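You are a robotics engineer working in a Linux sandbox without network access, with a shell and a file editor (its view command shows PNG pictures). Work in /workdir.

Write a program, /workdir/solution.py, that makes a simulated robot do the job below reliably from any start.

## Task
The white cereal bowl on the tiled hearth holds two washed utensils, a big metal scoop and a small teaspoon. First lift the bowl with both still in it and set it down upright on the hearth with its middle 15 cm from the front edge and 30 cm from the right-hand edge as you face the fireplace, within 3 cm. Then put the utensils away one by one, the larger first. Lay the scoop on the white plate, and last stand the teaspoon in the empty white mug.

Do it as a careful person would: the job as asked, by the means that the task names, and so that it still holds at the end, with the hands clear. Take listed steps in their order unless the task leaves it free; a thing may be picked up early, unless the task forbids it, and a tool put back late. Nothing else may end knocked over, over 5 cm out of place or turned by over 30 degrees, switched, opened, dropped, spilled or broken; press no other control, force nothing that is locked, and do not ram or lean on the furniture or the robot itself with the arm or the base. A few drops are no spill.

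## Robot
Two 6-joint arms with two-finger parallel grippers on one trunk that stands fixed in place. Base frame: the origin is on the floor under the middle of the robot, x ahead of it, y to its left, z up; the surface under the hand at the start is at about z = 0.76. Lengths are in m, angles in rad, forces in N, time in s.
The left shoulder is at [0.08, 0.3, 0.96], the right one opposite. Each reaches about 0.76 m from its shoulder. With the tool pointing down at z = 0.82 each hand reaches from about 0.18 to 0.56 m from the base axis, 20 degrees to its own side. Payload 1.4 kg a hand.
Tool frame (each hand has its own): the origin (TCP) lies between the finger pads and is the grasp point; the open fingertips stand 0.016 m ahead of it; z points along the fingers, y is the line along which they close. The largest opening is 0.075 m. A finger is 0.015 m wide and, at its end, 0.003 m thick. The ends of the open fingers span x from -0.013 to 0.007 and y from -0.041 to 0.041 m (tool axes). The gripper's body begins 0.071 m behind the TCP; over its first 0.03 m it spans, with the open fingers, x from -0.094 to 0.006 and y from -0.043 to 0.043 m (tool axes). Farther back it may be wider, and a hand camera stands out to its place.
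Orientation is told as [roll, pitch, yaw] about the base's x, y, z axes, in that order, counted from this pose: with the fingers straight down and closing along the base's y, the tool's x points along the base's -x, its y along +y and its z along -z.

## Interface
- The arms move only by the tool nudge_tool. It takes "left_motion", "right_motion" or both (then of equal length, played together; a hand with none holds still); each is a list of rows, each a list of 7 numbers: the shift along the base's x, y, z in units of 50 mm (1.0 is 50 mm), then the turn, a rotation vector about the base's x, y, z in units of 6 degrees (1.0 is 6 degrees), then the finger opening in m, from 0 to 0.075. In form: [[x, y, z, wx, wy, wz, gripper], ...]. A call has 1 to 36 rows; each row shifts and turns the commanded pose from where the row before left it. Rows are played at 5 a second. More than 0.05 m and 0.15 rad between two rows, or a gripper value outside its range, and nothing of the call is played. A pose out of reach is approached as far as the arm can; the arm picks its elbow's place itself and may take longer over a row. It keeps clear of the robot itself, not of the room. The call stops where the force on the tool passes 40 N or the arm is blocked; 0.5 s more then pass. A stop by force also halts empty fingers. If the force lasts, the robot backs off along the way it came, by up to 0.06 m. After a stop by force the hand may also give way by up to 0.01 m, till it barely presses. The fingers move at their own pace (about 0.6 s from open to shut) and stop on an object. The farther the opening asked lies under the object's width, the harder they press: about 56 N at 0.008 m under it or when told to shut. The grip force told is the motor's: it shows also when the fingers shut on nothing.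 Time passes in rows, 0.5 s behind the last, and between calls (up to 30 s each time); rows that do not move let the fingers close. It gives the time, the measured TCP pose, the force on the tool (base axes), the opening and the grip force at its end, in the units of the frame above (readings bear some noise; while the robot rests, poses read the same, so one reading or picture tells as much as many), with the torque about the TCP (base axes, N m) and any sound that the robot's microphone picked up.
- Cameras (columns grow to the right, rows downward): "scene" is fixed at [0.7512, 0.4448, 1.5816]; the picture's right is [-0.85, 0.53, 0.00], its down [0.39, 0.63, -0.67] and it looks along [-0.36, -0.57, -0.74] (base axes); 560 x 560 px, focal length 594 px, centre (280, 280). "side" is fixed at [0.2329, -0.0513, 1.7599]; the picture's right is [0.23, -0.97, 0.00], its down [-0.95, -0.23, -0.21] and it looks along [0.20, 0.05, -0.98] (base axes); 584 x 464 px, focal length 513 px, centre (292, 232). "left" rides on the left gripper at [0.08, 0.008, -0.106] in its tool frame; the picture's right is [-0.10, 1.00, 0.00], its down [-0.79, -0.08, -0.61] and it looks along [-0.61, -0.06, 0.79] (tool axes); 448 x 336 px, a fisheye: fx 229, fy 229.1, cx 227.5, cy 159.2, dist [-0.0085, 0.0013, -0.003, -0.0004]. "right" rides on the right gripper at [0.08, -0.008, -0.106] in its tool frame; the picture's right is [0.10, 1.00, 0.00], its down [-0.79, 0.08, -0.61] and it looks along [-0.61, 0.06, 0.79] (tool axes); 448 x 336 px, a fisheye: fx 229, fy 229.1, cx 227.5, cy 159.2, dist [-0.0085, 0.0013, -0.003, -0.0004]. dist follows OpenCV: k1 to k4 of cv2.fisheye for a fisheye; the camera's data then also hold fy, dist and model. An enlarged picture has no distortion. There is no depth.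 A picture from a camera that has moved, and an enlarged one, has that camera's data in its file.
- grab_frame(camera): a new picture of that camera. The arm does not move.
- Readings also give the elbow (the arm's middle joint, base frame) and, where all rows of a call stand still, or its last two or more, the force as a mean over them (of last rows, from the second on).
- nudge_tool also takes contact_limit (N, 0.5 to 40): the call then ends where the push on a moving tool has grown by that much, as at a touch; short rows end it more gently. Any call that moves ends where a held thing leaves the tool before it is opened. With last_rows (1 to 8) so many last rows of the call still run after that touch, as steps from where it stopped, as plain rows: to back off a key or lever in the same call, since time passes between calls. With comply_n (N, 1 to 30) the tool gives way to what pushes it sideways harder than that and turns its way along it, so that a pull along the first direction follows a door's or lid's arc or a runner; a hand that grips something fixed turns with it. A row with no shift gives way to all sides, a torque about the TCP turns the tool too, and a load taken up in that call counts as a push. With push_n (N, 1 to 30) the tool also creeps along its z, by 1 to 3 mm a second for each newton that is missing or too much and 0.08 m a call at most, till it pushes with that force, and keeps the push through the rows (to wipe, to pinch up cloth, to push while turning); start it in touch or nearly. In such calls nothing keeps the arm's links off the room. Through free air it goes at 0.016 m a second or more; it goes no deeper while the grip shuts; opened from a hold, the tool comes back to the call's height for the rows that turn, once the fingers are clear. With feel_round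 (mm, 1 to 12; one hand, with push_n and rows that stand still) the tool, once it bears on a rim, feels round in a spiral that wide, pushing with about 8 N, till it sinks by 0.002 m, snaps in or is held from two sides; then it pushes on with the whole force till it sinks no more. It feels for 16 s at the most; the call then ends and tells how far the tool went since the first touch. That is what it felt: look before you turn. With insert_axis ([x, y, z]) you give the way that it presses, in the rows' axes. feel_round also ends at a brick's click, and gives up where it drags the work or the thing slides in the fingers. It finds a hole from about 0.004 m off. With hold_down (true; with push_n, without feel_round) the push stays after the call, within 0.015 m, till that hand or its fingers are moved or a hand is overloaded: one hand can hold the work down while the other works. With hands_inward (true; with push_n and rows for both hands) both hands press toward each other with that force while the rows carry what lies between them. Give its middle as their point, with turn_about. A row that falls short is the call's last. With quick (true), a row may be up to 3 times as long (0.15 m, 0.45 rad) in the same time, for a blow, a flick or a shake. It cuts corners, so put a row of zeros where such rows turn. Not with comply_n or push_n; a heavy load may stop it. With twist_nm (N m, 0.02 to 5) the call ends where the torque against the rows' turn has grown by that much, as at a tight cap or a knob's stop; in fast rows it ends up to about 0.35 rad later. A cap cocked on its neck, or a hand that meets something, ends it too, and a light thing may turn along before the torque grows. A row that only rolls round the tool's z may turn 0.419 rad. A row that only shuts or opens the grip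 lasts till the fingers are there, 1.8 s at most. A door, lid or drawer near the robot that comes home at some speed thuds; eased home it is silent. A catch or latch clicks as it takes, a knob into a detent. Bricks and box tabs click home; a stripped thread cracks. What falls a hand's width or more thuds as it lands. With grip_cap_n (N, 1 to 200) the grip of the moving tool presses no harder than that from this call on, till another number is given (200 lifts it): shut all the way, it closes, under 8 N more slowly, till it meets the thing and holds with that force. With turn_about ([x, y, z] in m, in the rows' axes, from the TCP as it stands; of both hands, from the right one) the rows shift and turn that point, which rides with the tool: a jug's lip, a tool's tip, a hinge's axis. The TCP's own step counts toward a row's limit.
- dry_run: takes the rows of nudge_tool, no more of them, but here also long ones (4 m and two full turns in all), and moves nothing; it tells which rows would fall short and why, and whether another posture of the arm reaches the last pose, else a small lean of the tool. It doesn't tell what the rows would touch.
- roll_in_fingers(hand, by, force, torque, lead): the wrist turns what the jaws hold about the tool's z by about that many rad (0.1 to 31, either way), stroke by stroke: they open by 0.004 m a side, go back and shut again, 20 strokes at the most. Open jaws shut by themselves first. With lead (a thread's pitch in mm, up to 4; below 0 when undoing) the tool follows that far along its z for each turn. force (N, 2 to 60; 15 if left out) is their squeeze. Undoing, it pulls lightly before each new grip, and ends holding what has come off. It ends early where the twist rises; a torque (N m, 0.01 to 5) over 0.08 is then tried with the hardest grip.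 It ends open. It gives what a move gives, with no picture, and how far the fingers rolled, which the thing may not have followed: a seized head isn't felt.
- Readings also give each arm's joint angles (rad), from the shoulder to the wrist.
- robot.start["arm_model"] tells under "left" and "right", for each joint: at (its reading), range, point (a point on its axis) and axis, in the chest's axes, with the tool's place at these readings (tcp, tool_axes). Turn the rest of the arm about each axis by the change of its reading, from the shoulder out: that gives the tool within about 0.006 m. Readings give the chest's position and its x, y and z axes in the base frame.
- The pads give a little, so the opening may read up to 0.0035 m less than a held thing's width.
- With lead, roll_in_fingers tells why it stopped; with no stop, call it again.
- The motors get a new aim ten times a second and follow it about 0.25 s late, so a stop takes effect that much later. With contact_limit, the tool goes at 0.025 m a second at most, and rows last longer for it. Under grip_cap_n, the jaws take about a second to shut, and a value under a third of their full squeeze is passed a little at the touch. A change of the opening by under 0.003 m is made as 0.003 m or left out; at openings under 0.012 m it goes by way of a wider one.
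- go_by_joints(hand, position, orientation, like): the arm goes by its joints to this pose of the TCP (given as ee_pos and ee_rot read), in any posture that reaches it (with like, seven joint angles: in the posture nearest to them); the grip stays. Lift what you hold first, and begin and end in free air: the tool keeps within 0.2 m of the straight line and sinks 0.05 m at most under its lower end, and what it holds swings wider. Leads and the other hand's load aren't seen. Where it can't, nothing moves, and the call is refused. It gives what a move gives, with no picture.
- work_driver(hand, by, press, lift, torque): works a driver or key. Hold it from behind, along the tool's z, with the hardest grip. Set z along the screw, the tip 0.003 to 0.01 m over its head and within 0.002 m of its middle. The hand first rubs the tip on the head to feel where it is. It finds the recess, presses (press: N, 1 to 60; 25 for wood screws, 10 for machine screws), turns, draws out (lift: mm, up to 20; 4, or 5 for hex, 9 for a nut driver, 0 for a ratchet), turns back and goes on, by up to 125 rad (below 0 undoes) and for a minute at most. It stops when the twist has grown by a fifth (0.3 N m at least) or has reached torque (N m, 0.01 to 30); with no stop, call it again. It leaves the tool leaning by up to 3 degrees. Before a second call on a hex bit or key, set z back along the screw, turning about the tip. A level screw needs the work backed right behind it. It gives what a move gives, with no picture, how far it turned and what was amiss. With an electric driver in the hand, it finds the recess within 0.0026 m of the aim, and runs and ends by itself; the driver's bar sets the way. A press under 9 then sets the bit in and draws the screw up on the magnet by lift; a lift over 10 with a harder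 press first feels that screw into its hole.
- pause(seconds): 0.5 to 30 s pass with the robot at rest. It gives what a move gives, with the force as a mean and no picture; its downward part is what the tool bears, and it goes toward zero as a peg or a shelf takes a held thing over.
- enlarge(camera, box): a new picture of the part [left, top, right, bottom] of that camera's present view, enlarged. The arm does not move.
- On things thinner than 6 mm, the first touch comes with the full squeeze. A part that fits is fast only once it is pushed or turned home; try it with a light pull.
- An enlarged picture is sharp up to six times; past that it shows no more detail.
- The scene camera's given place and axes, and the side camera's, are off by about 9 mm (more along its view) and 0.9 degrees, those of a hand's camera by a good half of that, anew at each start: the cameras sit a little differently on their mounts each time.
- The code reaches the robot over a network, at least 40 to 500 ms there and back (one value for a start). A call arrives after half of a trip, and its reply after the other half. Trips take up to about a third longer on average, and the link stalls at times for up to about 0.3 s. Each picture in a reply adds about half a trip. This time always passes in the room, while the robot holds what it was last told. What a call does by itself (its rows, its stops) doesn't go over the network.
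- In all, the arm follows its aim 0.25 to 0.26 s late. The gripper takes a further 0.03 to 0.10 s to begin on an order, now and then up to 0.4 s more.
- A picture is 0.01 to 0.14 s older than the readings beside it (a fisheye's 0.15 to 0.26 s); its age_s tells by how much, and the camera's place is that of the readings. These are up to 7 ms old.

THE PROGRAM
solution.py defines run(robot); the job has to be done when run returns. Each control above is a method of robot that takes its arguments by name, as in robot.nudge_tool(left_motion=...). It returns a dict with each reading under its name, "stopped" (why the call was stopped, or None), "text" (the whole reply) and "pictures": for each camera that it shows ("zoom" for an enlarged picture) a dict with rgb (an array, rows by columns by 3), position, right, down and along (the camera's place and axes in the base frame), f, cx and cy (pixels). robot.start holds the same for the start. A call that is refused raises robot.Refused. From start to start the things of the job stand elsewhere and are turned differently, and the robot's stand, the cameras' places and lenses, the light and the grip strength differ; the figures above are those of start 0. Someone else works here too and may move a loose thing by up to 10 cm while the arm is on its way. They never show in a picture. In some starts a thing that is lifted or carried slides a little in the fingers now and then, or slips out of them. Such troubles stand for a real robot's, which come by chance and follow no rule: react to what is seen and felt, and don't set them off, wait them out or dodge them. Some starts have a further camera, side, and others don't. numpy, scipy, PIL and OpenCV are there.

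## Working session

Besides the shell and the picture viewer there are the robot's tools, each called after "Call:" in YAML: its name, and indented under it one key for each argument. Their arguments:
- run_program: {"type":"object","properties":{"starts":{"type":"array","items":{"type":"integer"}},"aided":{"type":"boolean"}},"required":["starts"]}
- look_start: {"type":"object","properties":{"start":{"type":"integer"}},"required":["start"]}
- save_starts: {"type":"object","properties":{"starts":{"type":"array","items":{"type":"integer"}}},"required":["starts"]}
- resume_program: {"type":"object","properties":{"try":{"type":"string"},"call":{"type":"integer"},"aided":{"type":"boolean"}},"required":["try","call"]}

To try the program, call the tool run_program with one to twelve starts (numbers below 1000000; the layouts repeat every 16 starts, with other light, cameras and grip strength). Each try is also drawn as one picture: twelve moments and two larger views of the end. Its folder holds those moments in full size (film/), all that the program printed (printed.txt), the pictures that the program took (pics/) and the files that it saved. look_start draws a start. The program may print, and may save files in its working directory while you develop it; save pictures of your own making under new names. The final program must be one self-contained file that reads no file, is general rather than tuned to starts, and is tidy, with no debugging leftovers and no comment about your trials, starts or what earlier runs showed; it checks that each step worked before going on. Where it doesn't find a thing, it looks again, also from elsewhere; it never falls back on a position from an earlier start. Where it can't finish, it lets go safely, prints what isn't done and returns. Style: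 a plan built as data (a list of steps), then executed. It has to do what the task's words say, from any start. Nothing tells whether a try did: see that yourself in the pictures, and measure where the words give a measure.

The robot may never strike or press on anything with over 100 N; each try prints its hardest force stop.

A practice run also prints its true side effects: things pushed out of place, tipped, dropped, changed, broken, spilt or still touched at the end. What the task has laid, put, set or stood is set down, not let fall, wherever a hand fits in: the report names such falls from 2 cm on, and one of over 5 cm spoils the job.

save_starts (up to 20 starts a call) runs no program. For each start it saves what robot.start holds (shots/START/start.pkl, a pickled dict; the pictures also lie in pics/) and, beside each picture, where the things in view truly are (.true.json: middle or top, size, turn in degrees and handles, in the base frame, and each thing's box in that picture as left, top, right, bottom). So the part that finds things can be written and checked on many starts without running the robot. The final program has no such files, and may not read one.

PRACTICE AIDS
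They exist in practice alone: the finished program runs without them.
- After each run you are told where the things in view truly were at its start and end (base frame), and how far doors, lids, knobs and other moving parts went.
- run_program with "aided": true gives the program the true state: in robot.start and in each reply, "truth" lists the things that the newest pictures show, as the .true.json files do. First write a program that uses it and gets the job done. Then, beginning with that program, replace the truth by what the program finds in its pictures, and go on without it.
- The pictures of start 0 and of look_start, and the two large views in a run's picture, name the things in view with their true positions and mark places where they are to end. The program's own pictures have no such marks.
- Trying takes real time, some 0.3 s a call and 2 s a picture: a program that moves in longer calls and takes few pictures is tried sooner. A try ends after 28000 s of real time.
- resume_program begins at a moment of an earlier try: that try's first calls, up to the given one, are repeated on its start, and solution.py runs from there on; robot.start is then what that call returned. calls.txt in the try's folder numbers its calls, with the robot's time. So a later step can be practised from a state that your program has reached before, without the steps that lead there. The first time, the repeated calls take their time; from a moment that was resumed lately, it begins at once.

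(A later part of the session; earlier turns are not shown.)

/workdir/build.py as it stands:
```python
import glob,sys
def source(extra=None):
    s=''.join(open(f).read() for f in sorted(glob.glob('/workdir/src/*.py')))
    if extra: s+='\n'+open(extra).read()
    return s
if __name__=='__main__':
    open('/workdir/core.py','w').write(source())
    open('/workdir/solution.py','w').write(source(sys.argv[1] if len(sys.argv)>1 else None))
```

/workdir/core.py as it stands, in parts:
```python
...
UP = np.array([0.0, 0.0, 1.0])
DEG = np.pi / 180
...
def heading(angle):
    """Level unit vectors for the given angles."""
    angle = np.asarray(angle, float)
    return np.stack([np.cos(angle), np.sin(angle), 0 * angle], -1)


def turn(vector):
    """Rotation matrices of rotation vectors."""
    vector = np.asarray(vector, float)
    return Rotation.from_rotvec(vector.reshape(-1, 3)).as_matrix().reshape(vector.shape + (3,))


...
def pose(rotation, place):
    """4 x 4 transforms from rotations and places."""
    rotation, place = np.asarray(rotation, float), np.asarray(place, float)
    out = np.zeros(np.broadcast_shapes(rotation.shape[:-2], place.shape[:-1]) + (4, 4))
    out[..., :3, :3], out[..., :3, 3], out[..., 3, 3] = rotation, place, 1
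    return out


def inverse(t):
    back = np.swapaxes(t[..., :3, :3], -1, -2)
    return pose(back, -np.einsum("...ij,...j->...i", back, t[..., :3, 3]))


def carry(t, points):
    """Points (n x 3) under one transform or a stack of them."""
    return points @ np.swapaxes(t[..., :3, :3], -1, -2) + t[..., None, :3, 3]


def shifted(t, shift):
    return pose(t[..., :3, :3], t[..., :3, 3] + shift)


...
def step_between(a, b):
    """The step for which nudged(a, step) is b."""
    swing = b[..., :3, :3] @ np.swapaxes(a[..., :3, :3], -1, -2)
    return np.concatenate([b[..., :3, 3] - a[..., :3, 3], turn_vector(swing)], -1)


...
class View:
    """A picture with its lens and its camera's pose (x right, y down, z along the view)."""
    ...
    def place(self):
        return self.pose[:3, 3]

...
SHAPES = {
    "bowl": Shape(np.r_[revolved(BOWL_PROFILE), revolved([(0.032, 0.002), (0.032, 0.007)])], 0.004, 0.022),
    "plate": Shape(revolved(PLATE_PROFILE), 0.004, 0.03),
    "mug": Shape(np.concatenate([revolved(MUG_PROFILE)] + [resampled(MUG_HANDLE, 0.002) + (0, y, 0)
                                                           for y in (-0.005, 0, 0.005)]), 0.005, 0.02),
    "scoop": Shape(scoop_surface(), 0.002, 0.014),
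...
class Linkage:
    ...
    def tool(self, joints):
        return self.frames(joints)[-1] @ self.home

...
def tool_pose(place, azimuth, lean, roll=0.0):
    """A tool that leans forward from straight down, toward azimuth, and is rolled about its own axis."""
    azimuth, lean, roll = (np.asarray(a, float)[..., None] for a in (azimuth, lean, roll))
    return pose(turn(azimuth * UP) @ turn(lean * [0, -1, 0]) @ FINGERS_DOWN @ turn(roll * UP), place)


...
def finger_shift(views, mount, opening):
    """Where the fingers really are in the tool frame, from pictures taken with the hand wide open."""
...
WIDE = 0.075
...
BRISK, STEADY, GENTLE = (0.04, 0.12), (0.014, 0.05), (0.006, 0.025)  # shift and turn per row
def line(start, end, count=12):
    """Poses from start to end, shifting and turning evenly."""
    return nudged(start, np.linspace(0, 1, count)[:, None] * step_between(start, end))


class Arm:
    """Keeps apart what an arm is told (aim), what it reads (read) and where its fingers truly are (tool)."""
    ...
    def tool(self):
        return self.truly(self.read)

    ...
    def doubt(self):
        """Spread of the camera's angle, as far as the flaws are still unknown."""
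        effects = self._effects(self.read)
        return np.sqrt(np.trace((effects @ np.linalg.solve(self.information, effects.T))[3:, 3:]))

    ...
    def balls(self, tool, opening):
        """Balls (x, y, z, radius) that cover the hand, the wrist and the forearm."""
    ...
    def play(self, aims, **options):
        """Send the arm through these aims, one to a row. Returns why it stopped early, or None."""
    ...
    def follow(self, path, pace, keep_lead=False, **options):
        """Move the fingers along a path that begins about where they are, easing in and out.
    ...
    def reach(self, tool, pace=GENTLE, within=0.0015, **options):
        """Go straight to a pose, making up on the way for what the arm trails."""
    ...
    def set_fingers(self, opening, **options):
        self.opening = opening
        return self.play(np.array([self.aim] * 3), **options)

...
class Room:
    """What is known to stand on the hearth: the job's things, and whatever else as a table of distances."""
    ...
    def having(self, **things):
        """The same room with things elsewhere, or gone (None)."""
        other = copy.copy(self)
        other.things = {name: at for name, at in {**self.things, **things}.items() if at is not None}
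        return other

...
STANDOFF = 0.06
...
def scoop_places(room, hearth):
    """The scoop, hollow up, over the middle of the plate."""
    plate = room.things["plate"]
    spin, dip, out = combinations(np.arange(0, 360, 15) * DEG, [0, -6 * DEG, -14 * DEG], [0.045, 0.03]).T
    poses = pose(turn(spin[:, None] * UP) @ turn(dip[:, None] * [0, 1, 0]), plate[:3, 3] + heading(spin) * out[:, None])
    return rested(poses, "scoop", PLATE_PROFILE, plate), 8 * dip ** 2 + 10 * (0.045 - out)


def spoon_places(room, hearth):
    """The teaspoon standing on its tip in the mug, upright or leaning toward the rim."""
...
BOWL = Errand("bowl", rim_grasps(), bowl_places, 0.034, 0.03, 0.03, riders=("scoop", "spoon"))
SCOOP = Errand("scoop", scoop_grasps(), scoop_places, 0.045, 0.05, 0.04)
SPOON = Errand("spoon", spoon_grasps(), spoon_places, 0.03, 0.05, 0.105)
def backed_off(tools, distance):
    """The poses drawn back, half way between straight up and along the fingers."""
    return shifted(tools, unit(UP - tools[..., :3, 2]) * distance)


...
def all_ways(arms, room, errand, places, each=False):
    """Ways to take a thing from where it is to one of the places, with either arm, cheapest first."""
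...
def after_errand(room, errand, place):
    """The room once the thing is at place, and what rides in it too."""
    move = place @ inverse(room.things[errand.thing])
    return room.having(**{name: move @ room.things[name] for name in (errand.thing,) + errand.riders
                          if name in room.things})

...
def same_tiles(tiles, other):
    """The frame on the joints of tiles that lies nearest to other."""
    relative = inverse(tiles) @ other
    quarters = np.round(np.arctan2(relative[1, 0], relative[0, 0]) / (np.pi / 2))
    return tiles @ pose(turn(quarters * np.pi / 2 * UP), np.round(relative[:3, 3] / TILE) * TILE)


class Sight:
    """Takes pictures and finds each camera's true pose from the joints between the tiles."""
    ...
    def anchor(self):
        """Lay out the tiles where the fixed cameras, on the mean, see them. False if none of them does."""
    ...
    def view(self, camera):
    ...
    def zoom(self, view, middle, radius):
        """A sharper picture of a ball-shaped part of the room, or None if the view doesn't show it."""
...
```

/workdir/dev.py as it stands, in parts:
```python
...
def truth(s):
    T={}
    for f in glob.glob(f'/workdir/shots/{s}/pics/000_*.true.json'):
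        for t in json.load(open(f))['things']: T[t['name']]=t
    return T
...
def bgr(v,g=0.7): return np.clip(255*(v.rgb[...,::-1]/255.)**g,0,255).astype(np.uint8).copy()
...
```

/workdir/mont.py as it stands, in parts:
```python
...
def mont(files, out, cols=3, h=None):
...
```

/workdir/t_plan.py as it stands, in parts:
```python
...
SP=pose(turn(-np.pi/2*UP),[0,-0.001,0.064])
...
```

```bash
cd /workdir && cat > dbg.py <<'EOF'
import pickle, time as _time
class Tap:
    """dev only: records calls"""
    def __init__(s,robot):
        s.r=robot; s.start=robot.start; s.truth={}; s.log=[]; s.n=0; s.f=open('log.txt','w'); s.last=robot.start; s._t(robot.start); s.Refused=robot.Refused
    def _t(s,r):
        for t in r.get('truth') or []: s.truth[t['name']]=t
    def __getattr__(s,name):
        def call(**k):
            r=getattr(s.r,name)(**k); s.n+=1; s._t(r)
            if 'left_ee_pos' in r: s.last=r
            if r.get('stopped'): s.say('STOP',r['stopped'])
            if 'sound' in r.get('text','').lower() or 'heard' in r.get('text','').lower(): s.say('SOUND',[l for l in r['text'].split('\n') if 'sound' in l.lower() or 'heard' in l.lower()])
            return r
        return call
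    def say(s,*a):
        with np.printoptions(precision=3,suppress=True,linewidth=200): print(f"[{s.n} t={s.last.get('time',0):.0f}]",*a,file=s.f,flush=True)
    def keep(s,tag,views,**k):
        s.log.append(dict(tag=tag,n=s.n,truth=dict(s.truth),views=[dict(rgb=v.rgb.astype(np.uint8),pose=v.pose,focal=v.focal,centre=v.centre,fisheye=v.fisheye,hidden=v.hidden>0.5,camera=v.camera,placed=getattr(v,'placed',None)) for v in views if v is not None],**k))
    def close(s): pickle.dump(s.log,open('log.pkl','wb'))
EOF
cat > exp3_body.py <<'EOF'
SC=np.array(%r); SP=pose(turn(-np.pi/2*UP),[0,-0.001,0.064])
def true_room(T,tiles):
    t=T['hearth front strip']; a=np.radians(t['yaw']+90); o=np.r_[t['top'][:2],0.76]-0.145*heading(a)-0.95*heading(a+np.pi/2)
    H=pose(turn(a*UP),o); G=H@pose(np.eye(3),[0.1125,0.1055,0]); W=same_tiles(tiles,G)@inverse(G); H=W@H; room=Room()
    B0=W@pose(turn(a*UP),np.r_[T['cereal bowl']['centre'][:2],0.76]); my=T['mug']['yaw']*DEG
    room.things=dict(bowl=B0,scoop=B0@SC,spoon=B0@SP,mug=W@pose(turn(my*UP),np.r_[T['mug']['centre'][:2],0.76]-0.0185*heading(my)),plate=W@pose(np.eye(3),np.r_[T['side plate']['centre'][:2],0.76]))
    hc=lambda u,v:carry(H,np.array([[u,v,0]]))[0,:2]
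    cyl=[(hc(0.36,0.25),0.04,0.852),(carry(B0,np.array([[-0.02,-0.14,0]]))[0,:2],0.021,0.848),(hc(0.465,1.087),0.12,0.889),(hc(0.611,0.832),0.032,0.89)]
    X=np.stack(np.meshgrid(*[np.arange(l,h+1e-6,Room.CELL) for l,h in zip(Room.LOW,Room.HIGH)],indexing='ij'),-1)
    room.clutter=np.min([np.hypot(np.maximum(np.linalg.norm(X[...,:2]-c,axis=-1)-r,0),np.maximum(X[...,2]-top,0)) for c,r,top in cyl],0).astype(np.float32)
    return room,H,W
NAMES=dict(bowl='cereal bowl',scoop='popcorn scoop',spoon='teaspoon',mug='mug',plate='side plate')
def run(robot):
    robot=Tap(robot)
    try: work(robot)
    finally: robot.close()
def work(robot):
    say=robot.say
    arms={k:Arm(robot,k) for k in('left','right')}; S=Sight(robot,arms); S.anchor()
    room,H,W=true_room(robot.truth,S.tiles); state={'room':room}
    def other(arm): return arms['left' if arm.side=='right' else 'right']
    def travel(arm,T,route=free_route,pace=BRISK):
        o=other(arm); r=state['room'].having(**dict.fromkeys(arm.load))
        p=route(arm,r,arm.tool,T,arm.load,o.balls(o.tool,WIDE))
        if p is None: raise RuntimeError('no route')
        return arm.follow(p,pace)
    def park(arm):
        sg=1 if arm.side=='left' else -1
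        travel(arm,tool_pose(arm.link.base*[1,1,0]+0.32*heading(sg*0.9)+0.98*UP,sg*0.9,0.3))
    def tr(n):
        t=robot.truth[NAMES[n]]; return n,carry(W,np.array([t['centre']]))[0],t['yaw'],t['tilt'],t['foot_top_z']
    def look(tag,arm,aim,radius=0.13):
        vs=[]
        for c in list(S.fixed)+([arm.side] if arm else []):
            before=arm.tool if arm else None
            v=S.view(c); vs+=[v,S.zoom(v,aim,radius)]
            if c in arms: say('  placed',v.placed,'jump',step_between(before,arm.tool)*1000)
        robot.keep(tag,vs,W=W,H=H,things=dict(state['room'].things),tool=arm.tool if arm else None,load=dict(arm.load) if arm else None,width=arm.width if arm else None,balls=[a.balls(a.tool,a.width) for a in arms.values()])
        say(tag)
        for n in('bowl','scoop','spoon'): say('   ',*tr(n))
    for arm in arms.values():
        sg=1 if arm.side=='left' else -1; vs=[S.view(arm.side)]
        arm.follow(line(arm.tool,tool_pose([0.42,sg*0.3,0.97],0,0.15)),BRISK)
        for p in [([0.42,sg*0.3,0.97],0,0.15,0),([0.5,sg*0.17,1.0],-sg*0.5,0.6,0.8),([0.52,sg*0.3,1.0],sg*0.3,0.6,-0.8)]:
            travel(arm,tool_pose(*p)); b=arm.tool; vs.append(S.view(arm.side)); say(arm.side,vs[-1].placed,step_between(b,arm.tool)*1000,arm.doubt())
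        arm.fingers=finger_shift(vs,arm.mount,arm.width); say('fingers',step_between(np.eye(4),arm.fingers)*1000)
        robot.keep('survey '+arm.side,vs,W=W,H=H); park(arm)
    look('start',None,room.things['bowl'][:3,3]+0.06*UP)
    for errand in (BOWL,SCOOP,SPOON):
        room=state['room']; name=errand.thing
        ways=all_ways(arms.values(),room,errand,errand.places(room,H),each=errand is BOWL)
        if not ways: say('no way',name); return
        way=ways[0]
        if errand is BOWL:
            best=np.inf
            for w in ways:
                if w.cost+1>best: break
                r1=after_errand(room,BOWL,w.place); a=all_ways(arms.values(),r1,SCOOP,scoop_places(r1,H))
                if not a: continue
                r2=after_errand(r1,SCOOP,a[0].place); b=all_ways(arms.values(),r2,SPOON,spoon_places(r2,H))
                if b and w.cost+a[0].cost+b[0].cost<best: best=w.cost+a[0].cost+b[0].cost; way=w
        arm=way.arm; T=room.things[name]@way.grasp; say('way',name,arm.side,way.cost,T[:3,2],way.grasp[:3,3])
        arm.opening=errand.opening
        travel(arm,backed_off(T,STANDOFF)); c0=tr(name)[1]
        look('before '+name,arm,carry(room.things[name],SHAPES[name].surface).mean(0))
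        mv=(tr(name)[1]-c0)*[1,1,0]
        if np.linalg.norm(mv)>0.01:
            say('MOVED',mv); room=state['room']=after_errand(room,errand,shifted(room.things[name],mv)); T=shifted(T,mv); arm.follow(line(arm.tool,backed_off(T,STANDOFF)),STEADY); look('again '+name,arm,T[:3,3])
        arm.reach(backed_off(T,STANDOFF-0.02)); arm.reach(T); say('miss',step_between(arm.tool,T)*1000,'lead',step_between(arm.read,arm.aim)*1000)
        b=arm.tool; arm.set_fingers(0); arm.play(np.array([arm.aim]*2)); say('width',arm.width,'pulled',step_between(b,arm.tool)*1000,robot.last[arm.side+'_contact_force'],robot.last[arm.side+'_gripper_force'])
        arm.load={n:inverse(arm.tool)@room.things[n] for n in (name,)+errand.riders}
        look('gripped '+name,arm,T[:3,3])
        U=shifted(arm.tool,errand.rise*UP); arm.follow(line(arm.tool,U),GENTLE); say('lift miss',step_between(arm.tool,U)*1000,arm.width,robot.last[arm.side+'_contact_force'])
        look('lifted '+name,arm,carry(arm.tool@arm.load[name],SHAPES[name].surface).mean(0))
        P=way.place@inverse(arm.load[name]); V=shifted(P,errand.descent*UP)
        if errand is BOWL: travel(arm,V,level_route,STEADY)
        else: travel(arm,V,pace=(0.025,0.08))
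        say('width',arm.width)
        look('over '+name,arm,carry(arm.tool@arm.load[name],SHAPES[name].surface).mean(0))
        arm.reach(shifted(P,0.8*errand.descent*UP)); say('force',robot.last[arm.side+'_contact_force'])
        arm.reach(P); say('miss',step_between(arm.tool,P)*1000,'lead',step_between(arm.read,arm.aim)*1000,robot.last[arm.side+'_contact_force'],arm.width)
        look('down '+name,arm,carry(arm.tool@arm.load[name],SHAPES[name].surface).mean(0))
        arm.set_fingers(errand.opening); arm.load={}; state['room']=after_errand(room,errand,way.place)
        arm.follow(line(arm.tool,backed_off(P,STANDOFF)),STEADY)
        look('after '+name,arm,carry(way.place,SHAPES[name].surface).mean(0))
        park(arm)
    look('end',None,state['room'].things['mug'][:3,3]+0.08*UP)
EOF
python3 - <<'EOF'
import sys; sys.path.insert(0,'/workdir')
from t_plan import SC
open('/workdir/exp3.py','w').write(open('/workdir/dbg.py').read()+open('/workdir/exp3_body.py').read().replace('%r',repr(SC.round(5).tolist())))
EOF
python3 build.py exp3.py
```

```text
(no output)
```

Call:
run_program:
  starts: [0,9]
  aided: true

```text
start 0: the program ran to its end; ended at 202 s after 193 calls; force stops 0; side effects: none; picture: runs/007_start0/film.png
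truly, at the start (base frame, m): cereal bowl middle [0.66, -0.076, 0.794], turned -90.0 degrees; hearth front strip top [0.445, 0.4, 0.76], turned -90.0 degrees; popcorn scoop middle [0.684, -0.079, 0.841], turned -78.0 degrees; side plate middle [0.493, 0.152, 0.77], turned -157.0 degrees; teaspoon middle [0.66, -0.077, 0.824], turned -90.0 degrees; mug middle [0.404, -0.06, 0.807], turned -5.0 degrees; salt shaker middle [0.64, -0.216, 0.804], turned -90.0 degrees; tumbler middle [0.66, -0.3, 0.806], turned -90.0 degrees; popcorn bowl middle [0.765, 0.537, 0.825], turned -90.0 degrees
truly, at the end (base frame, m): cereal bowl middle [0.455, -0.252, 0.794], turned -51.0 degrees; hearth front strip top [0.445, 0.4, 0.76], turned -90.0 degrees; popcorn scoop middle [0.516, 0.126, 0.788], turned -61.0 degrees; side plate middle [0.493, 0.152, 0.77], turned -157.0 degrees; teaspoon middle [0.41, -0.059, 0.831], turned -175.0 degrees; mug middle [0.404, -0.06, 0.807], turned -4.0 degrees
truly, parts that move: orange can ring pull turns from 0 (shut) to 100 (open) degrees: -0 at the start, -0 to -0 on the way, -0 at the end

start 9: the program ran to its end; ended at 274 s after 198 calls; force stops 0; side effects: none; picture: runs/007_start9/film.png
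truly, at the start (base frame, m): cereal bowl middle [0.718, -0.07, 0.794], turned -90.0 degrees; hearth front strip top [0.395, 0.35, 0.76], turned -90.0 degrees; popcorn scoop middle [0.743, -0.074, 0.841], turned -77.0 degrees; side plate middle [0.524, 0.219, 0.77], turned -9.0 degrees; teaspoon middle [0.718, -0.071, 0.824], turned -90.0 degrees; mug middle [0.401, -0.011, 0.807], turned -65.0 degrees; tumbler middle [0.61, -0.35, 0.806], turned -90.0 degrees; salt shaker middle [0.698, -0.21, 0.804], turned -90.0 degrees; popcorn bowl middle [0.715, 0.487, 0.825], turned -90.0 degrees
truly, at the end (base frame, m): cereal bowl middle [0.331, -0.372, 0.794], turned -43.0 degrees; hearth front strip top [0.395, 0.35, 0.76], turned -90.0 degrees; popcorn scoop middle [0.406, 0.158, 0.78], turned -73.0 degrees; side plate middle [0.524, 0.219, 0.77], turned -8.0 degrees; teaspoon middle [0.354, -0.371, 0.808], turned 8.0 degrees; mug middle [0.402, -0.011, 0.807], turned -65.0 degrees; tumbler middle [0.61, -0.35, 0.806], turned -90.0 degrees
truly, parts that move: orange can ring pull turns from 0 (shut) to 100 (open) degrees: -0 at the start, -0 to -0 on the way, -0 at the end; sound switch slides from 0 (shut) to 7 (open) mm: 0 at the start, 0 to 0 on the way, 0 at the end; recorder stop button slides from 0 (shut) to 2 (open) mm: -0 at the start, -0 to -0 on the way, -0 at the end; recorder fast forward button slides from 0 (shut) to 2 (open) mm: -0 at the start, -0 to -0 on the way, -0 at the end; recorder play button slides from 0 (shut) to 2 (open) mm: -0 at the start, -0 to -0 on the way, -0 at the end
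```

```bash
cd /workdir; cat runs/007_start0/log.txt | cut -c1-170; echo; grep -v "^.*    \(bowl\|scoop\|spoon\)" runs/007_start9/log.txt | sed -n '9,200p' | grep -v placed | cut -c1-170
```

```text
[6 t=5] left True [ 1.103 -0.963 -1.104 -3.056  5.181 -2.226] 0.005091387981265386
[8 t=9] left True [-5.667  6.209 -2.696 -3.287 12.677  3.624] 0.0062303602988065115
[10 t=15] left True [ -3.425  -7.567  -1.672  -5.794 -14.477  -8.597] 0.005795955495166789
[10 t=15] fingers [-4.137  2.592  5.959 -1.116  3.642 -1.785]
[15 t=23] right True [ 0.955 -0.442 -0.348 -1.771  1.659  1.298] 0.005160263543625742
[17 t=26] right True [ 0.756 -1.895  0.139 -5.962 -0.674 -5.527] 0.0059112158550103135
[19 t=29] right True [ 1.031  0.719  0.645  2.301 -0.608 -1.111] 0.005384291663659008
[19 t=29] fingers [ 0.657  0.641 -3.622 -0.93  -0.151  1.265]
[24 t=34] start
[24 t=34]     bowl [ 0.67  -0.077  0.794] -90.0 0 [0.76, 0.828]
[24 t=34]     scoop [ 0.694 -0.08   0.841] -78.0 21 [0.798, 0.885]
[24 t=34]     spoon [ 0.67  -0.078  0.824] -90.0 0 [0.817, 0.832]
[24 t=34] way bowl right 0.22348976196244524 [ 0.253  0.221 -0.942] [-0.069 -0.012  0.057]
[31 t=42]   placed True jump [ 1.244  1.636 -0.91   4.172 -2.685  2.767]
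[31 t=42] before bowl
[31 t=42]     bowl [ 0.67  -0.077  0.794] -90.0 0 [0.76, 0.828]
[31 t=42]     scoop [ 0.694 -0.08   0.841] -78.0 21 [0.798, 0.885]
[31 t=42]     spoon [ 0.67  -0.078  0.824] -90.0 0 [0.817, 0.832]
[38 t=56] miss [ 0.438 -0.843  2.563  0.903 -2.947  2.47 ] lead [-1.146  0.341 -6.09  -1.136 12.152 -1.54 ]
[40 t=58] width 0.0125 pulled [-0.396  0.198  0.288 -0.44   1.966  2.406] [-3.3, -1.5, 2.1] 55.8
[46 t=58]   placed True jump [-0.293  1.019  0.668  2.534 -1.863  0.863]
[46 t=58] gripped bowl
[46 t=58]     bowl [ 0.673 -0.082  0.796] -96.0 4 [0.756, 0.836]
[46 t=58]     scoop [ 0.698 -0.103  0.841] -84.0 21 [0.792, 0.891]
[46 t=58]     spoon [ 0.672 -0.084  0.827] -98.0 21 [0.809, 0.844]
[47 t=62] lift miss [ 12.176   4.514  20.906  23.106 -66.398   2.195] 0.0125 [6.5, 1.6, -3.6]
[53 t=62]   placed True jump [-0.773 -0.066 -1.509 -1.743  3.575  0.805]
[53 t=62] lifted bowl
[53 t=62]     bowl [ 0.659 -0.087  0.797] -97.0 5 [0.754, 0.84]
[53 t=62]     scoop [ 0.688 -0.108  0.84 ] -85.0 26 [0.788, 0.892]
[53 t=62]     spoon [ 0.661 -0.089  0.827] -98.0 26 [0.81, 0.844]
[54 t=71] width 0.0125
[60 t=71]   placed True jump [ 0.764  0.499  0.361 -1.334 -3.149  3.276]
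[60 t=71] over bowl
[60 t=71]     bowl [ 0.46  -0.262  0.808] -52.0 8 [0.761, 0.855]
[60 t=71]     scoop [ 0.502 -0.252  0.847] -30.0 12 [0.803, 0.892]
[60 t=71]     spoon [ 0.464 -0.262  0.838] -53.0 29 [0.82, 0.857]
[63 t=77] force [1.3, -0.1, -3.9]
[67 t=85] miss [ -1.37    0.51   -3.793 -19.001   8.498   3.881] lead [ 1.9    8.529 -8.092 32.83  -0.51   0.916] [-2.4, -2.3, 3.6] 0.0125
[73 t=85]   placed True jump [-0.773 -1.093  0.945  1.602 -0.797 -5.285]
[73 t=85] down bowl
[73 t=85]     bowl [ 0.468 -0.255  0.798] -52.0 6 [0.753, 0.842]
[73 t=85]     scoop [ 0.509 -0.249  0.839] -29.0 13 [0.794, 0.885]
[73 t=85]     spoon [ 0.471 -0.258  0.828] -53.0 24 [0.807, 0.848]
[81 t=90]   placed True jump [ 0.823  1.64  -0.599  0.871 -2.421  5.702]
[81 t=90] after bowl
[81 t=90]     bowl [ 0.464 -0.253  0.794] -52.0 0 [0.76, 0.828]
[81 t=90]     scoop [ 0.491 -0.239  0.84 ] -30.0 6 [0.807, 0.873]
[81 t=90]     spoon [ 0.465 -0.254  0.825] -53.0 21 [0.812, 0.838]
[82 t=94] way scoop right 0.939017860148766 [ 0.312  0.206 -0.928] [0.065 0.    0.   ]
[88 t=98]   placed True jump [-0.908 -1.515  0.601 -2.097  4.736 -5.721]
[88 t=98] before scoop
[88 t=98]     bowl [ 0.464 -0.253  0.794] -52.0 0 [0.76, 0.828]
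[88 t=98]     scoop [ 0.491 -0.239  0.84 ] -30.0 6 [0.807, 0.873]
[88 t=98]     spoon [ 0.465 -0.254  0.825] -53.0 21 [0.812, 0.838]
[96 t=113] miss [ 1.93  -0.934  3.068 -2.761 -8.727  1.251] lead [ 0.774 -1.15  -0.425 -3.587  2.916 -2.398]
[98 t=115] width 0.0218 pulled [ 1.886 -0.286  1.813 -0.837 -4.329  0.192] [-4.8, 0.4, -0.1] 55.2
[104 t=115]   placed True jump [-0.212  1.317 -0.046  2.866  0.585  1.547]
[104 t=115] gripped scoop
[104 t=115]     bowl [ 0.464 -0.253  0.794] -52.0 0 [0.76, 0.828]
[104 t=115]     scoop [ 0.491 -0.241  0.84 ] -33.0 6 [0.807, 0.873]
[104 t=115]     spoon [ 0.465 -0.254  0.825] -53.0 22 [0.812, 0.838]
[105 t=120] lift miss [  2.01    0.054  13.082   2.763 -25.918   1.615] 0.0215 [-1.3, 0.1, -3.1]
[110 t=120]   placed True jump [ 0.075 -0.675 -0.611 -1.175  0.836  0.454]
[110 t=120] lifted scoop
[110 t=120]     bowl [ 0.464 -0.253  0.794] -52.0 0 [0.76, 0.828]
[110 t=120]     scoop [ 0.489 -0.242  0.877] -33.0 7 [0.844, 0.911]
[110 t=120]     spoon [ 0.465 -0.254  0.825] -53.0 22 [0.812, 0.838]
[111 t=126] width 0.0215
[116 t=126]   placed True jump [ 0.801  0.312 -0.297 -0.048 -3.652  1.779]
[116 t=126] over scoop
[116 t=126]     bowl [ 0.464 -0.253  0.794] -52.0 0 [0.76, 0.828]
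[116 t=126]     scoop [0.519 0.118 0.829] -59.0 10 [0.798, 0.86]
[116 t=126]     spoon [ 0.465 -0.254  0.825] -53.0 22 [0.812, 0.838]
[119 t=132] force [-3.2, -2.7, 0.0]
[123 t=138] miss [-0.52  -0.822  0.793 -0.634  5.317  2.492] lead [-0.629  0.566 -0.971  7.35   7.485  3.777] [-0.7, -0.7, -0.3] 0.0215
[128 t=138]   placed True jump [-0.354  0.182 -0.344  0.663 -0.178  1.261]
[128 t=138] down scoop
[128 t=138]     bowl [ 0.464 -0.253  0.794] -52.0 0 [0.76, 0.828]
[128 t=138]     scoop [0.522 0.124 0.793] -60.0 11 [0.763, 0.824]
[128 t=138]     spoon [ 0.465 -0.254  0.825] -53.0 22 [0.812, 0.838]
[135 t=143]   placed True jump [-0.056  0.06  -0.358 -2.698  1.424 -1.512]
[135 t=143] after scoop
[135 t=143]     bowl [ 0.464 -0.253  0.794] -52.0 0 [0.76, 0.828]
[135 t=143]     scoop [0.526 0.125 0.788] -61.0 8 [0.759, 0.817]
[135 t=143]     spoon [ 0.465 -0.254  0.825] -53.0 22 [0.812, 0.838]
[136 t=150] way spoon right 0.46717249242574677 [ 0.354 -0.354 -0.866] [-0.045  0.     0.   ]
[143 t=154]   placed True jump [-0.144  0.022  0.391  4.873 -0.637 -3.58 ]
[143 t=154] before spoon
[143 t=154]     bowl [ 0.464 -0.253  0.794] -52.0 0 [0.76, 0.828]
[143 t=154]     scoop [0.526 0.125 0.788] -61.0 8 [0.759, 0.817]
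[143 t=154]     spoon [ 0.465 -0.254  0.825] -53.0 22 [0.812, 0.838]
[147 t=163] miss [-0.122 -0.19  -0.329 -1.119  2.059  3.595] lead [-1.628 -2.95  -5.002 -5.294 10.849  3.278]
[149 t=165] width 0.0017 pulled [ 0.101 -0.202 -0.199 -0.012  0.012 -0.006] [0.1, 0.6, 2.5] 56.4
[155 t=165]   placed True jump [-0.258  0.986  0.563  1.232 -1.638  4.404]
[155 t=165] gripped spoon
[155 t=165]     bowl [ 0.465 -0.253  0.794] -51.0 0 [0.76, 0.828]
[155 t=165]     scoop [0.526 0.125 0.788] -61.0 8 [0.759, 0.817]
[155 t=165]     spoon [ 0.465 -0.254  0.826] -53.0 87 [0.808, 0.843]
[156 t=170] lift miss [  3.501   0.886   7.886   7.393 -22.17   -0.714] 0.0017 [0.0, -0.5, -4.0]
[162 t=170]   placed True jump [ 0.385 -0.594 -0.542 -1.257  1.795 -2.669]
[162 t=170] lifted spoon
[162 t=170]     bowl [ 0.465 -0.253  0.794] -51.0 0 [0.76, 0.828]
[162 t=170]     scoop [0.526 0.125 0.788] -61.0 8 [0.759, 0.817]
[162 t=170]     spoon [ 0.462 -0.256  0.867] -53.0 88 [0.85, 0.884]
[163 t=177] width 0.0017
[169 t=177]   placed True jump [-0.287  0.865  0.017  0.662 -2.873  4.653]
[169 t=177] over spoon
[169 t=177]     bowl [ 0.465 -0.253  0.794] -51.0 0 [0.76, 0.828]
[169 t=177]     scoop [0.526 0.125 0.788] -61.0 8 [0.759, 0.817]
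[169 t=177]     spoon [ 0.395 -0.059  0.94 ] -139.0 97 [0.869, 1.011]
[171 t=182] force [-0.1, 1.5, 0.7]
[174 t=190] miss [ 0.712 -0.432 -1.231 -7.584 -2.813  0.454] lead [-1.12  -2.216 -6.469 -7.824 14.345 -0.083] [-3.5, 1.6, 2.5] 0.0017
[180 t=190]   placed True jump [-0.572  0.369  0.548  1.364 -0.857 -2.524]
[180 t=190] down spoon
[180 t=190]     bowl [ 0.465 -0.253  0.794] -51.0 0 [0.76, 0.828]
[180 t=190]     scoop [0.526 0.125 0.788] -61.0 8 [0.759, 0.817]
[180 t=190]     spoon [ 0.395 -0.059  0.836] -150.0 98 [0.766, 0.907]
[188 t=195]   placed True jump [-0.069  0.392 -0.444  0.091 -1.262  2.35 ]
[188 t=195] after spoon
[188 t=195]     bowl [ 0.465 -0.253  0.794] -51.0 0 [0.76, 0.828]
[188 t=195]     scoop [0.526 0.125 0.788] -61.0 8 [0.759, 0.817]
[188 t=195]     spoon [ 0.42  -0.06   0.831] -175.0 117 [0.765, 0.897]
[193 t=201] end
[193 t=201]     bowl [ 0.465 -0.253  0.794] -51.0 0 [0.76, 0.828]
[193 t=201]     scoop [0.526 0.125 0.788] -61.0 8 [0.759, 0.817]
[193 t=201]     spoon [ 0.42  -0.06   0.831] -175.0 117 [0.765, 0.897]

[24 t=39] start
[24 t=39] way bowl right 1.2877219328174982 [ 0.546  0.569 -0.615] [-0.061  0.035  0.057]
[31 t=50] before bowl
[39 t=69] miss [-0.314 -2.006 -4.266 -2.013  8.032  0.654] lead [-1.491  0.877 -2.163 -0.103  5.093  2.331]
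[41 t=72] width 0.0051 pulled [  2.942  -2.243   0.687  -2.878  -2.438 -10.974] [10.4, 2.1, 0.4] 52.1
[47 t=72] gripped bowl
[48 t=78] lift miss [  32.089   10.93    68.852   52.952 -193.824   16.48 ] 0.0051 [8.4, 3.3, -9.3]
[54 t=78] lifted bowl
[55 t=90] width 0.0054
[61 t=90] over bowl
[64 t=100] force [-1.8, 0.6, -3.3]
[68 t=108] miss [-1.172  1.637 -0.897 -1.976 13.517 -6.9  ] lead [  8.714   2.095   2.278  13.627 -42.468  12.13 ] [-4.7, 1.0, 5.4] 0.0051
[74 t=108] down bowl
[82 t=115] after bowl
[83 t=124] way scoop right 1.3441134719479675 [ 0.575  0.126 -0.808] [0.065 0.    0.   ]
[89 t=127] before scoop
[95 t=142] miss [ 1.047 -0.936  3.135 -6.386 -9.435  3.242] lead [ 0.414  1.496 -0.093 -1.196  0.35   7.169]
[97 t=145] width 0.0 pulled [-0.008  0.104  0.005 -0.722 -1.18   2.005] [-1.1, 0.9, -0.4] 35.4
[103 t=145] gripped scoop
[104 t=151] lift miss [  2.001  -0.354   7.657  -1.9   -10.35    0.188] 0.0 [0.8, -0.7, -2.5]
[109 t=151] lifted scoop
[110 t=160] width 0.0
[115 t=160] over scoop
[118 t=169] force [4.3, 2.5, -2.5]
[122 t=177] miss [ 0.278 -0.235  4.233  1.686 -6.862  0.146] lead [  0.416   0.184   4.956   7.89  -10.043  -6.254] [7.5, 5.6, -1.2] 0.0
[127 t=177] down scoop
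[134 t=184] after scoop
[135 t=193] way spoon right 0.5378841053539052 [ 0.129 -0.483 -0.866] [-0.045  0.     0.   ]
[142 t=196] before spoon
[149 t=215] miss [-17.382  11.806 -13.619  55.11   67.934  16.331] lead [-61.725  25.991 -45.678 137.623 263.268  14.467]
[151 t=218] width 0.0024 pulled [ -3.477  32.91  -27.887 145.15   28.339  29.84 ] [2.2, 0.1, 10.2] 51.7
[157 t=218] gripped spoon
[158 t=226] lift miss [  5.251  -1.541   9.227  -4.2   -35.798  -7.491] 0.0024 [-0.8, -0.1, -2.0]
[164 t=226] lifted spoon
[165 t=235] width 0.0024
[171 t=235] over spoon
[175 t=246] force [-4.4, 1.7, -1.5]
[179 t=256] miss [ -2.216  -2.719 -11.295 -45.371  17.572  -9.036] lead [  -6.858   -6.946  -36.359 -113.574   57.878  -16.763] [1.0, 1.3, 6.1] 0.0024
[185 t=256] down spoon
[193 t=264] after spoon
[198 t=272] end
```

View /workdir/runs/007_start0/film.png

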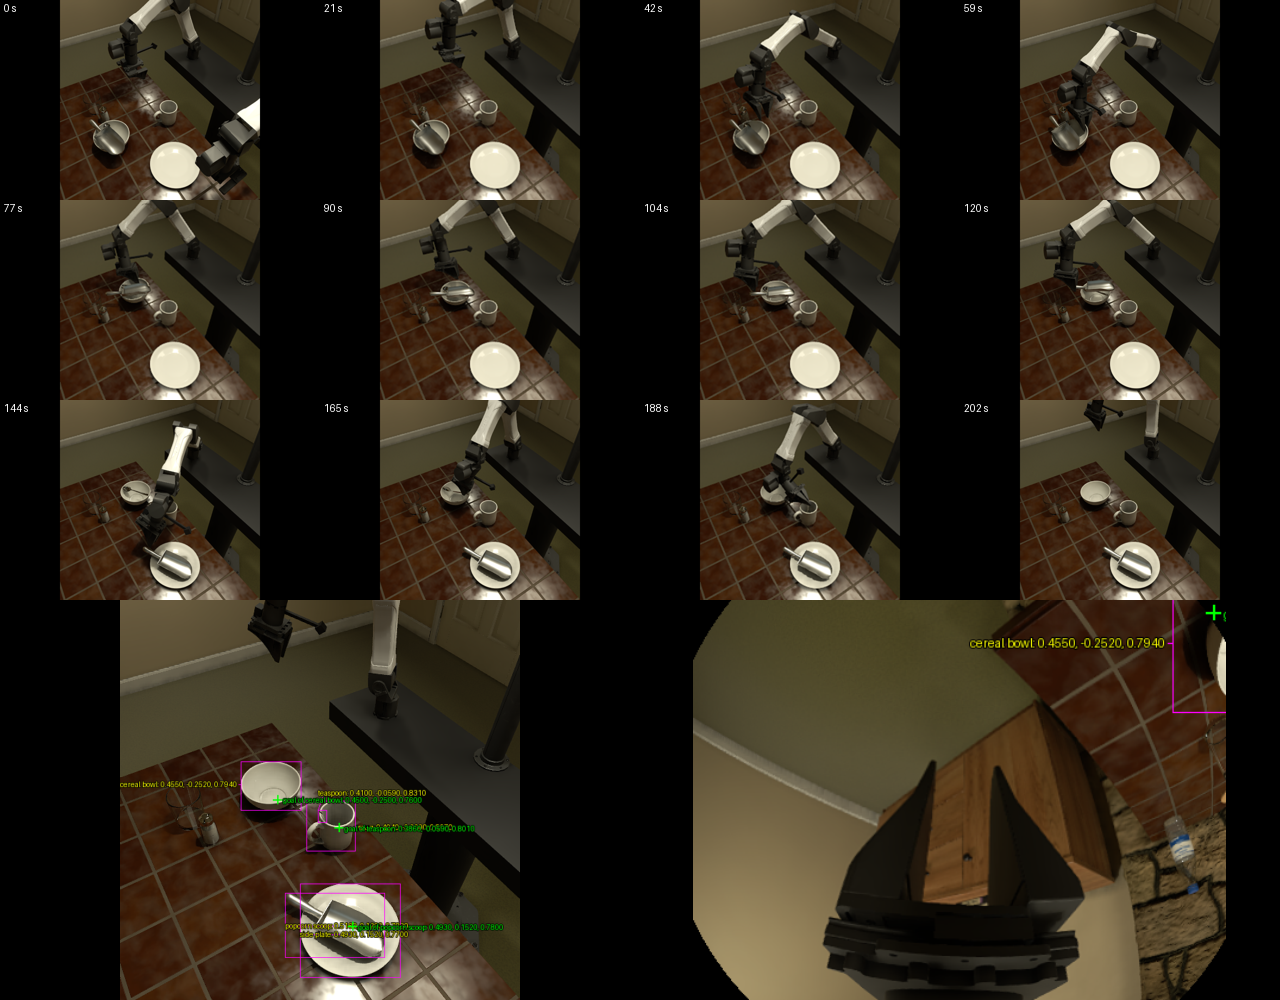

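```bash
cd /workdir && cat >> dev.py <<'EOF'
def revive(d):
    import core as C
    pic=dict(rgb=d['rgb'],right=d['pose'][:3,0],down=d['pose'][:3,1],along=d['pose'][:3,2],position=d['pose'][:3,3],f=d['focal'][0],fy=d['focal'][1],cx=d['centre'][0]+0.5,cy=d['centre'][1]+0.5)
    if d['fisheye'] is not None: pic.update(model='fisheye',dist=d['fisheye'])
    v=C.View(pic); v.hidden=d['hidden'].astype(np.float32); v.camera=d['camera']; v.placed=d.get('placed'); return v
def runlog(name):
    return pickle.load(open(glob.glob(f'/workdir/runs/{name}*/log.pkl')[0],'rb'))
EOF
grep -A3 "gripped bowl\|lifted bowl\|over bowl\|down bowl\|after bowl" runs/007_start9/log.txt; python3 -c "
from dev import *; from core import *; import mont
ims=[]
for r in('007_start0','007_start9'):
  L={e['tag']:e for e in runlog(r)}
  for t in('gripped bowl','lifted bowl'):
    vs=[revive(d) for d in L[t]['views']]
    ims+=[bgr(v) for v in vs if v.fisheye is None and v.size[0]==v.size[1]!=560]
    print([ (v.camera,v.size) for v in vs])
mont.mont(ims,'v/m.png',6,330)
"; sed -n 30,50p runs/007_start9/calls.txt | cut -c1-200
```

```text
[47 t=72] gripped bowl
[47 t=72]     bowl [ 0.713 -0.077  0.794] -92.0 0 [0.76, 0.829]
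[47 t=72]     scoop [ 0.736 -0.085  0.841] -80.0 21 [0.798, 0.884]
[47 t=72]     spoon [ 0.709 -0.078  0.826] -96.0 19 [0.814, 0.839]
--
[54 t=78] lifted bowl
[54 t=78]     bowl [ 0.679 -0.089  0.795] -91.0 2 [0.758, 0.832]
[54 t=78]     scoop [ 0.704 -0.097  0.841] -80.0 23 [0.797, 0.886]
[54 t=78]     spoon [ 0.677 -0.089  0.827] -96.0 21 [0.814, 0.841]
--
[61 t=90] over bowl
[61 t=90]     bowl [ 0.395 -0.283  0.801] -76.0 6 [0.757, 0.845]
[61 t=90]     scoop [ 0.434 -0.283  0.844] -64.0 23 [0.792, 0.896]
[61 t=90]     spoon [ 0.395 -0.286  0.833] -80.0 23 [0.819, 0.846]
--
[74 t=108] down bowl
[74 t=108]     bowl [ 0.423 -0.289  0.795] -75.0 1 [0.759, 0.831]
[74 t=108]     scoop [ 0.458 -0.289  0.842] -63.0 16 [0.799, 0.884]
[74 t=108]     spoon [ 0.42  -0.291  0.826] -79.0 16 [0.815, 0.838]
--
[82 t=115] after bowl
[82 t=115]     bowl [ 0.424 -0.289  0.794] -75.0 0 [0.76, 0.828]
[82 t=115]     scoop [ 0.459 -0.289  0.84 ] -62.0 18 [0.798, 0.883]
[82 t=115]     spoon [ 0.421 -0.29   0.825] -79.0 16 [0.813, 0.838]
[('scene', array([560, 560])), ('scene', array([560, 560])), ('side', array([584, 464])), ('side', array([584, 464])), ('right', array([448, 336])), ('right', array([448, 448]))]
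[('scene', array([560, 560])), ('scene', array([560, 560])), ('side', array([584, 464])), ('side', array([584, 464])), ('right', array([448, 336])), ('right', array([448, 448]))]
[('scene', array([560, 560])), ('scene', array([560, 560])), ('side', array([584, 464])), ('side', array([584, 464])), ('right', array([448, 336])), ('right', array([448, 448]))]
[('scene', array([560, 560])), ('scene', array([560, 560])), ('side', array([584, 464])), ('side', array([584, 464])), ('right', array([448, 336])), ('right', array([448, 448]))]
30 52.4 s grab_frame
31 53.0 s enlarge
32 55.0 s nudge_tool
33 57.3 s nudge_tool
34 58.9 s nudge_tool
35 60.7 s nudge_tool
36 63.0 s nudge_tool
37 65.2 s nudge_tool
38 67.3 s nudge_tool
39 69.1 s nudge_tool
40 70.8 s nudge_tool
41 72.1 s nudge_tool
42 72.4 s grab_frame
43 73.0 s enlarge
44 73.5 s grab_frame
45 74.0 s enlarge
46 74.5 s grab_frame
47 75.1 s enlarge
48 78.1 s nudge_tool
49 78.4 s grab_frame
50 79.0 s enlarge
```

```bash
cd /workdir && python3 -c "
from dev import *; from core import *; import mont
ims=[]
for r in('007_start0','007_start9'):
  L={e['tag']:e for e in runlog(r)}
  for t in('gripped bowl','lifted bowl'):
    vs=[revive(d) for d in L[t]['views']]
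    ims+=[bgr(v) for v in vs[1::2]]
mont.mont(ims,'v/m.png',6,300)
"
```

```text
(no output)
```

View /workdir/v/m.png

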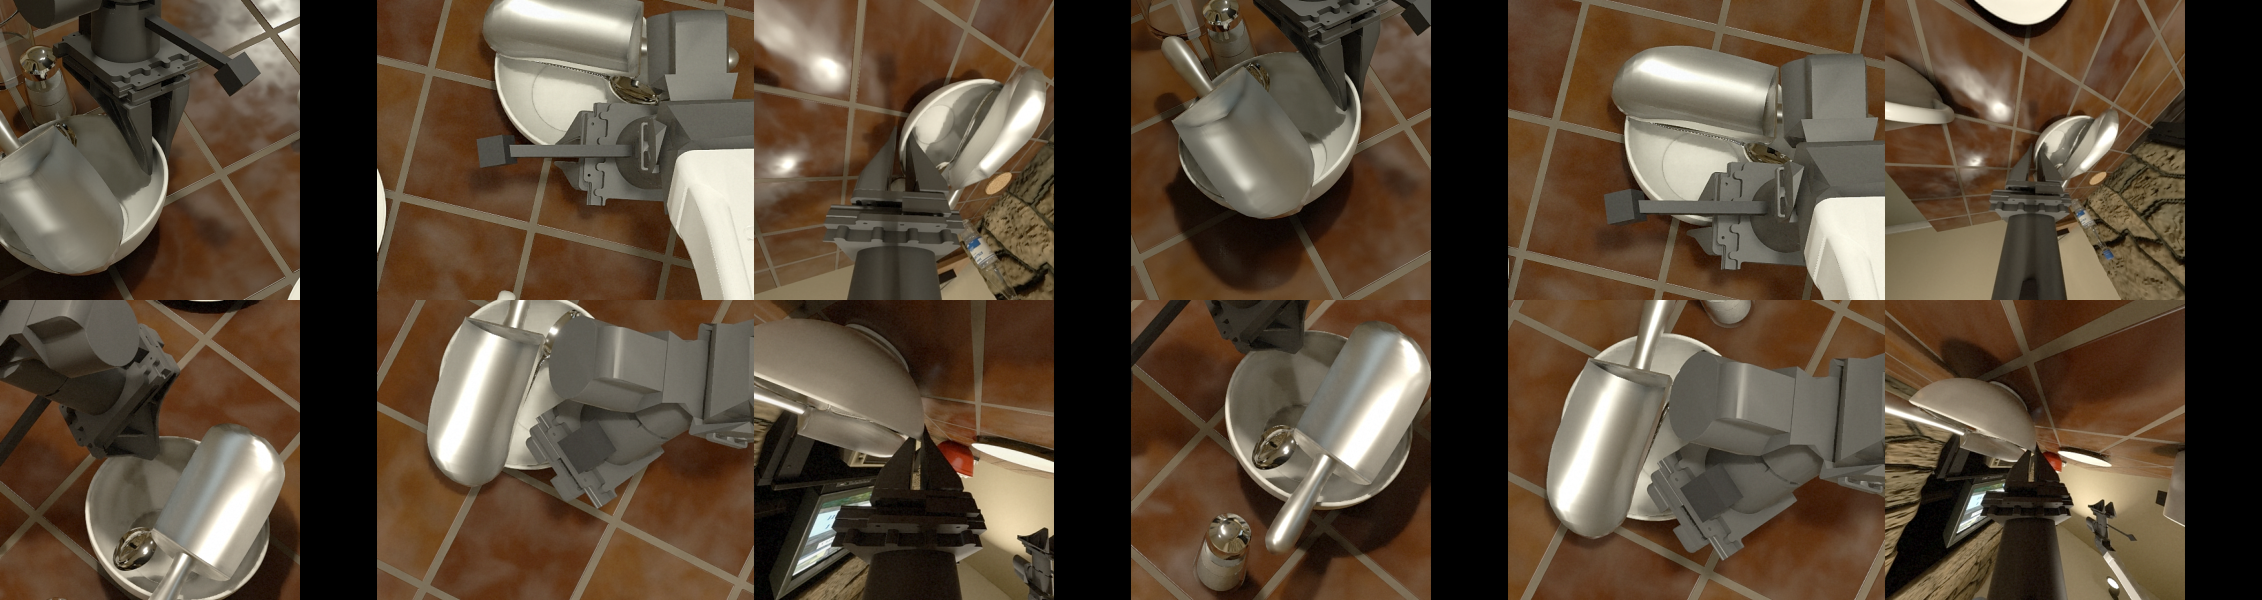

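```bash
cd /workdir && grep -B1 "gripped bowl\|lifted bowl\|over bowl\|down bowl\|after bowl\|before bowl" runs/007_start9/log.txt | grep placed; python3 -c "
from dev import *; from core import *
np.set_printoptions(precision=3,suppress=True,linewidth=170)
for r in('007_start0','007_start9'):
  for e in runlog(r):
    if 'bowl' in e['tag']: print(e['tag'],e['tool'][:3,3],e['tool'][:3,2],e['tool'][:3,1],e['width'])
"; ls runs/007_start9 runs/007_start9/film
```

```text
[31 t=50]   placed True jump [ -5.45   -3.207  -2.01  -16.643   0.314  -7.11 ]
[47 t=72]   placed True jump [-12.193  -5.231   0.611  -1.698  -2.158  -2.289]
[54 t=78]   placed False jump [0. 0. 0. 0. 0. 0.]
[61 t=90]   placed False jump [0. 0. 0. 0. 0. 0.]
[74 t=108]   placed False jump [0. 0. 0. 0. 0. 0.]
[82 t=115]   placed False jump [0. 0. 0. 0. 0. 0.]
before bowl [ 0.593 -0.1    0.881] [ 0.259  0.223 -0.94 ] [0.938 0.173 0.299] 0.0343
gripped bowl [ 0.6   -0.087  0.816] [ 0.25   0.222 -0.942] [0.943 0.166 0.29 ] 0.0125
lifted bowl [ 0.587 -0.092  0.823] [ 0.184  0.198 -0.963] [0.961 0.171 0.219] 0.0125
over bowl [ 0.412 -0.315  0.837] [-0.011  0.273 -0.962] [0.558 0.8   0.221] 0.0125
down bowl [ 0.419 -0.31   0.82 ] [ 0.032  0.35  -0.936] [0.554 0.773 0.309] 0.0125
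after bowl [ 0.416 -0.314  0.869] [ 0.01   0.339 -0.941] [0.551 0.784 0.288] 0.0343
before bowl [ 0.632 -0.065  0.874] [ 0.556  0.549 -0.625] [-0.819  0.491 -0.297] 0.0342
gripped bowl [ 0.648 -0.045  0.823] [ 0.561  0.56  -0.609] [-0.818  0.489 -0.304] 0.0051
lifted bowl [ 0.616 -0.056  0.784] [ 0.44   0.516 -0.735] [-0.855  0.49  -0.167] 0.0051
over bowl [ 0.347 -0.272  0.871] [ 0.414  0.74  -0.53 ] [-0.89   0.207 -0.407] 0.0054
down bowl [ 0.336 -0.288  0.823] [ 0.398  0.692 -0.603] [-0.915  0.253 -0.313] 0.0051
after bowl [ 0.32  -0.306  0.872] [ 0.384  0.693 -0.61 ] [-0.922  0.254 -0.292] 0.0339
runs/007_start9:
calls.txt
film
film.png
log.pkl
log.txt
pics
printed.txt
solution.py

runs/007_start9/film:
00_0s.png
01_22s.png
02_40s.png
03_69s.png
04_90s.png
05_108s.png
06_124s.png
07_145s.png
08_171s.png
09_207s.png
10_250s.png
11_274s.png
```

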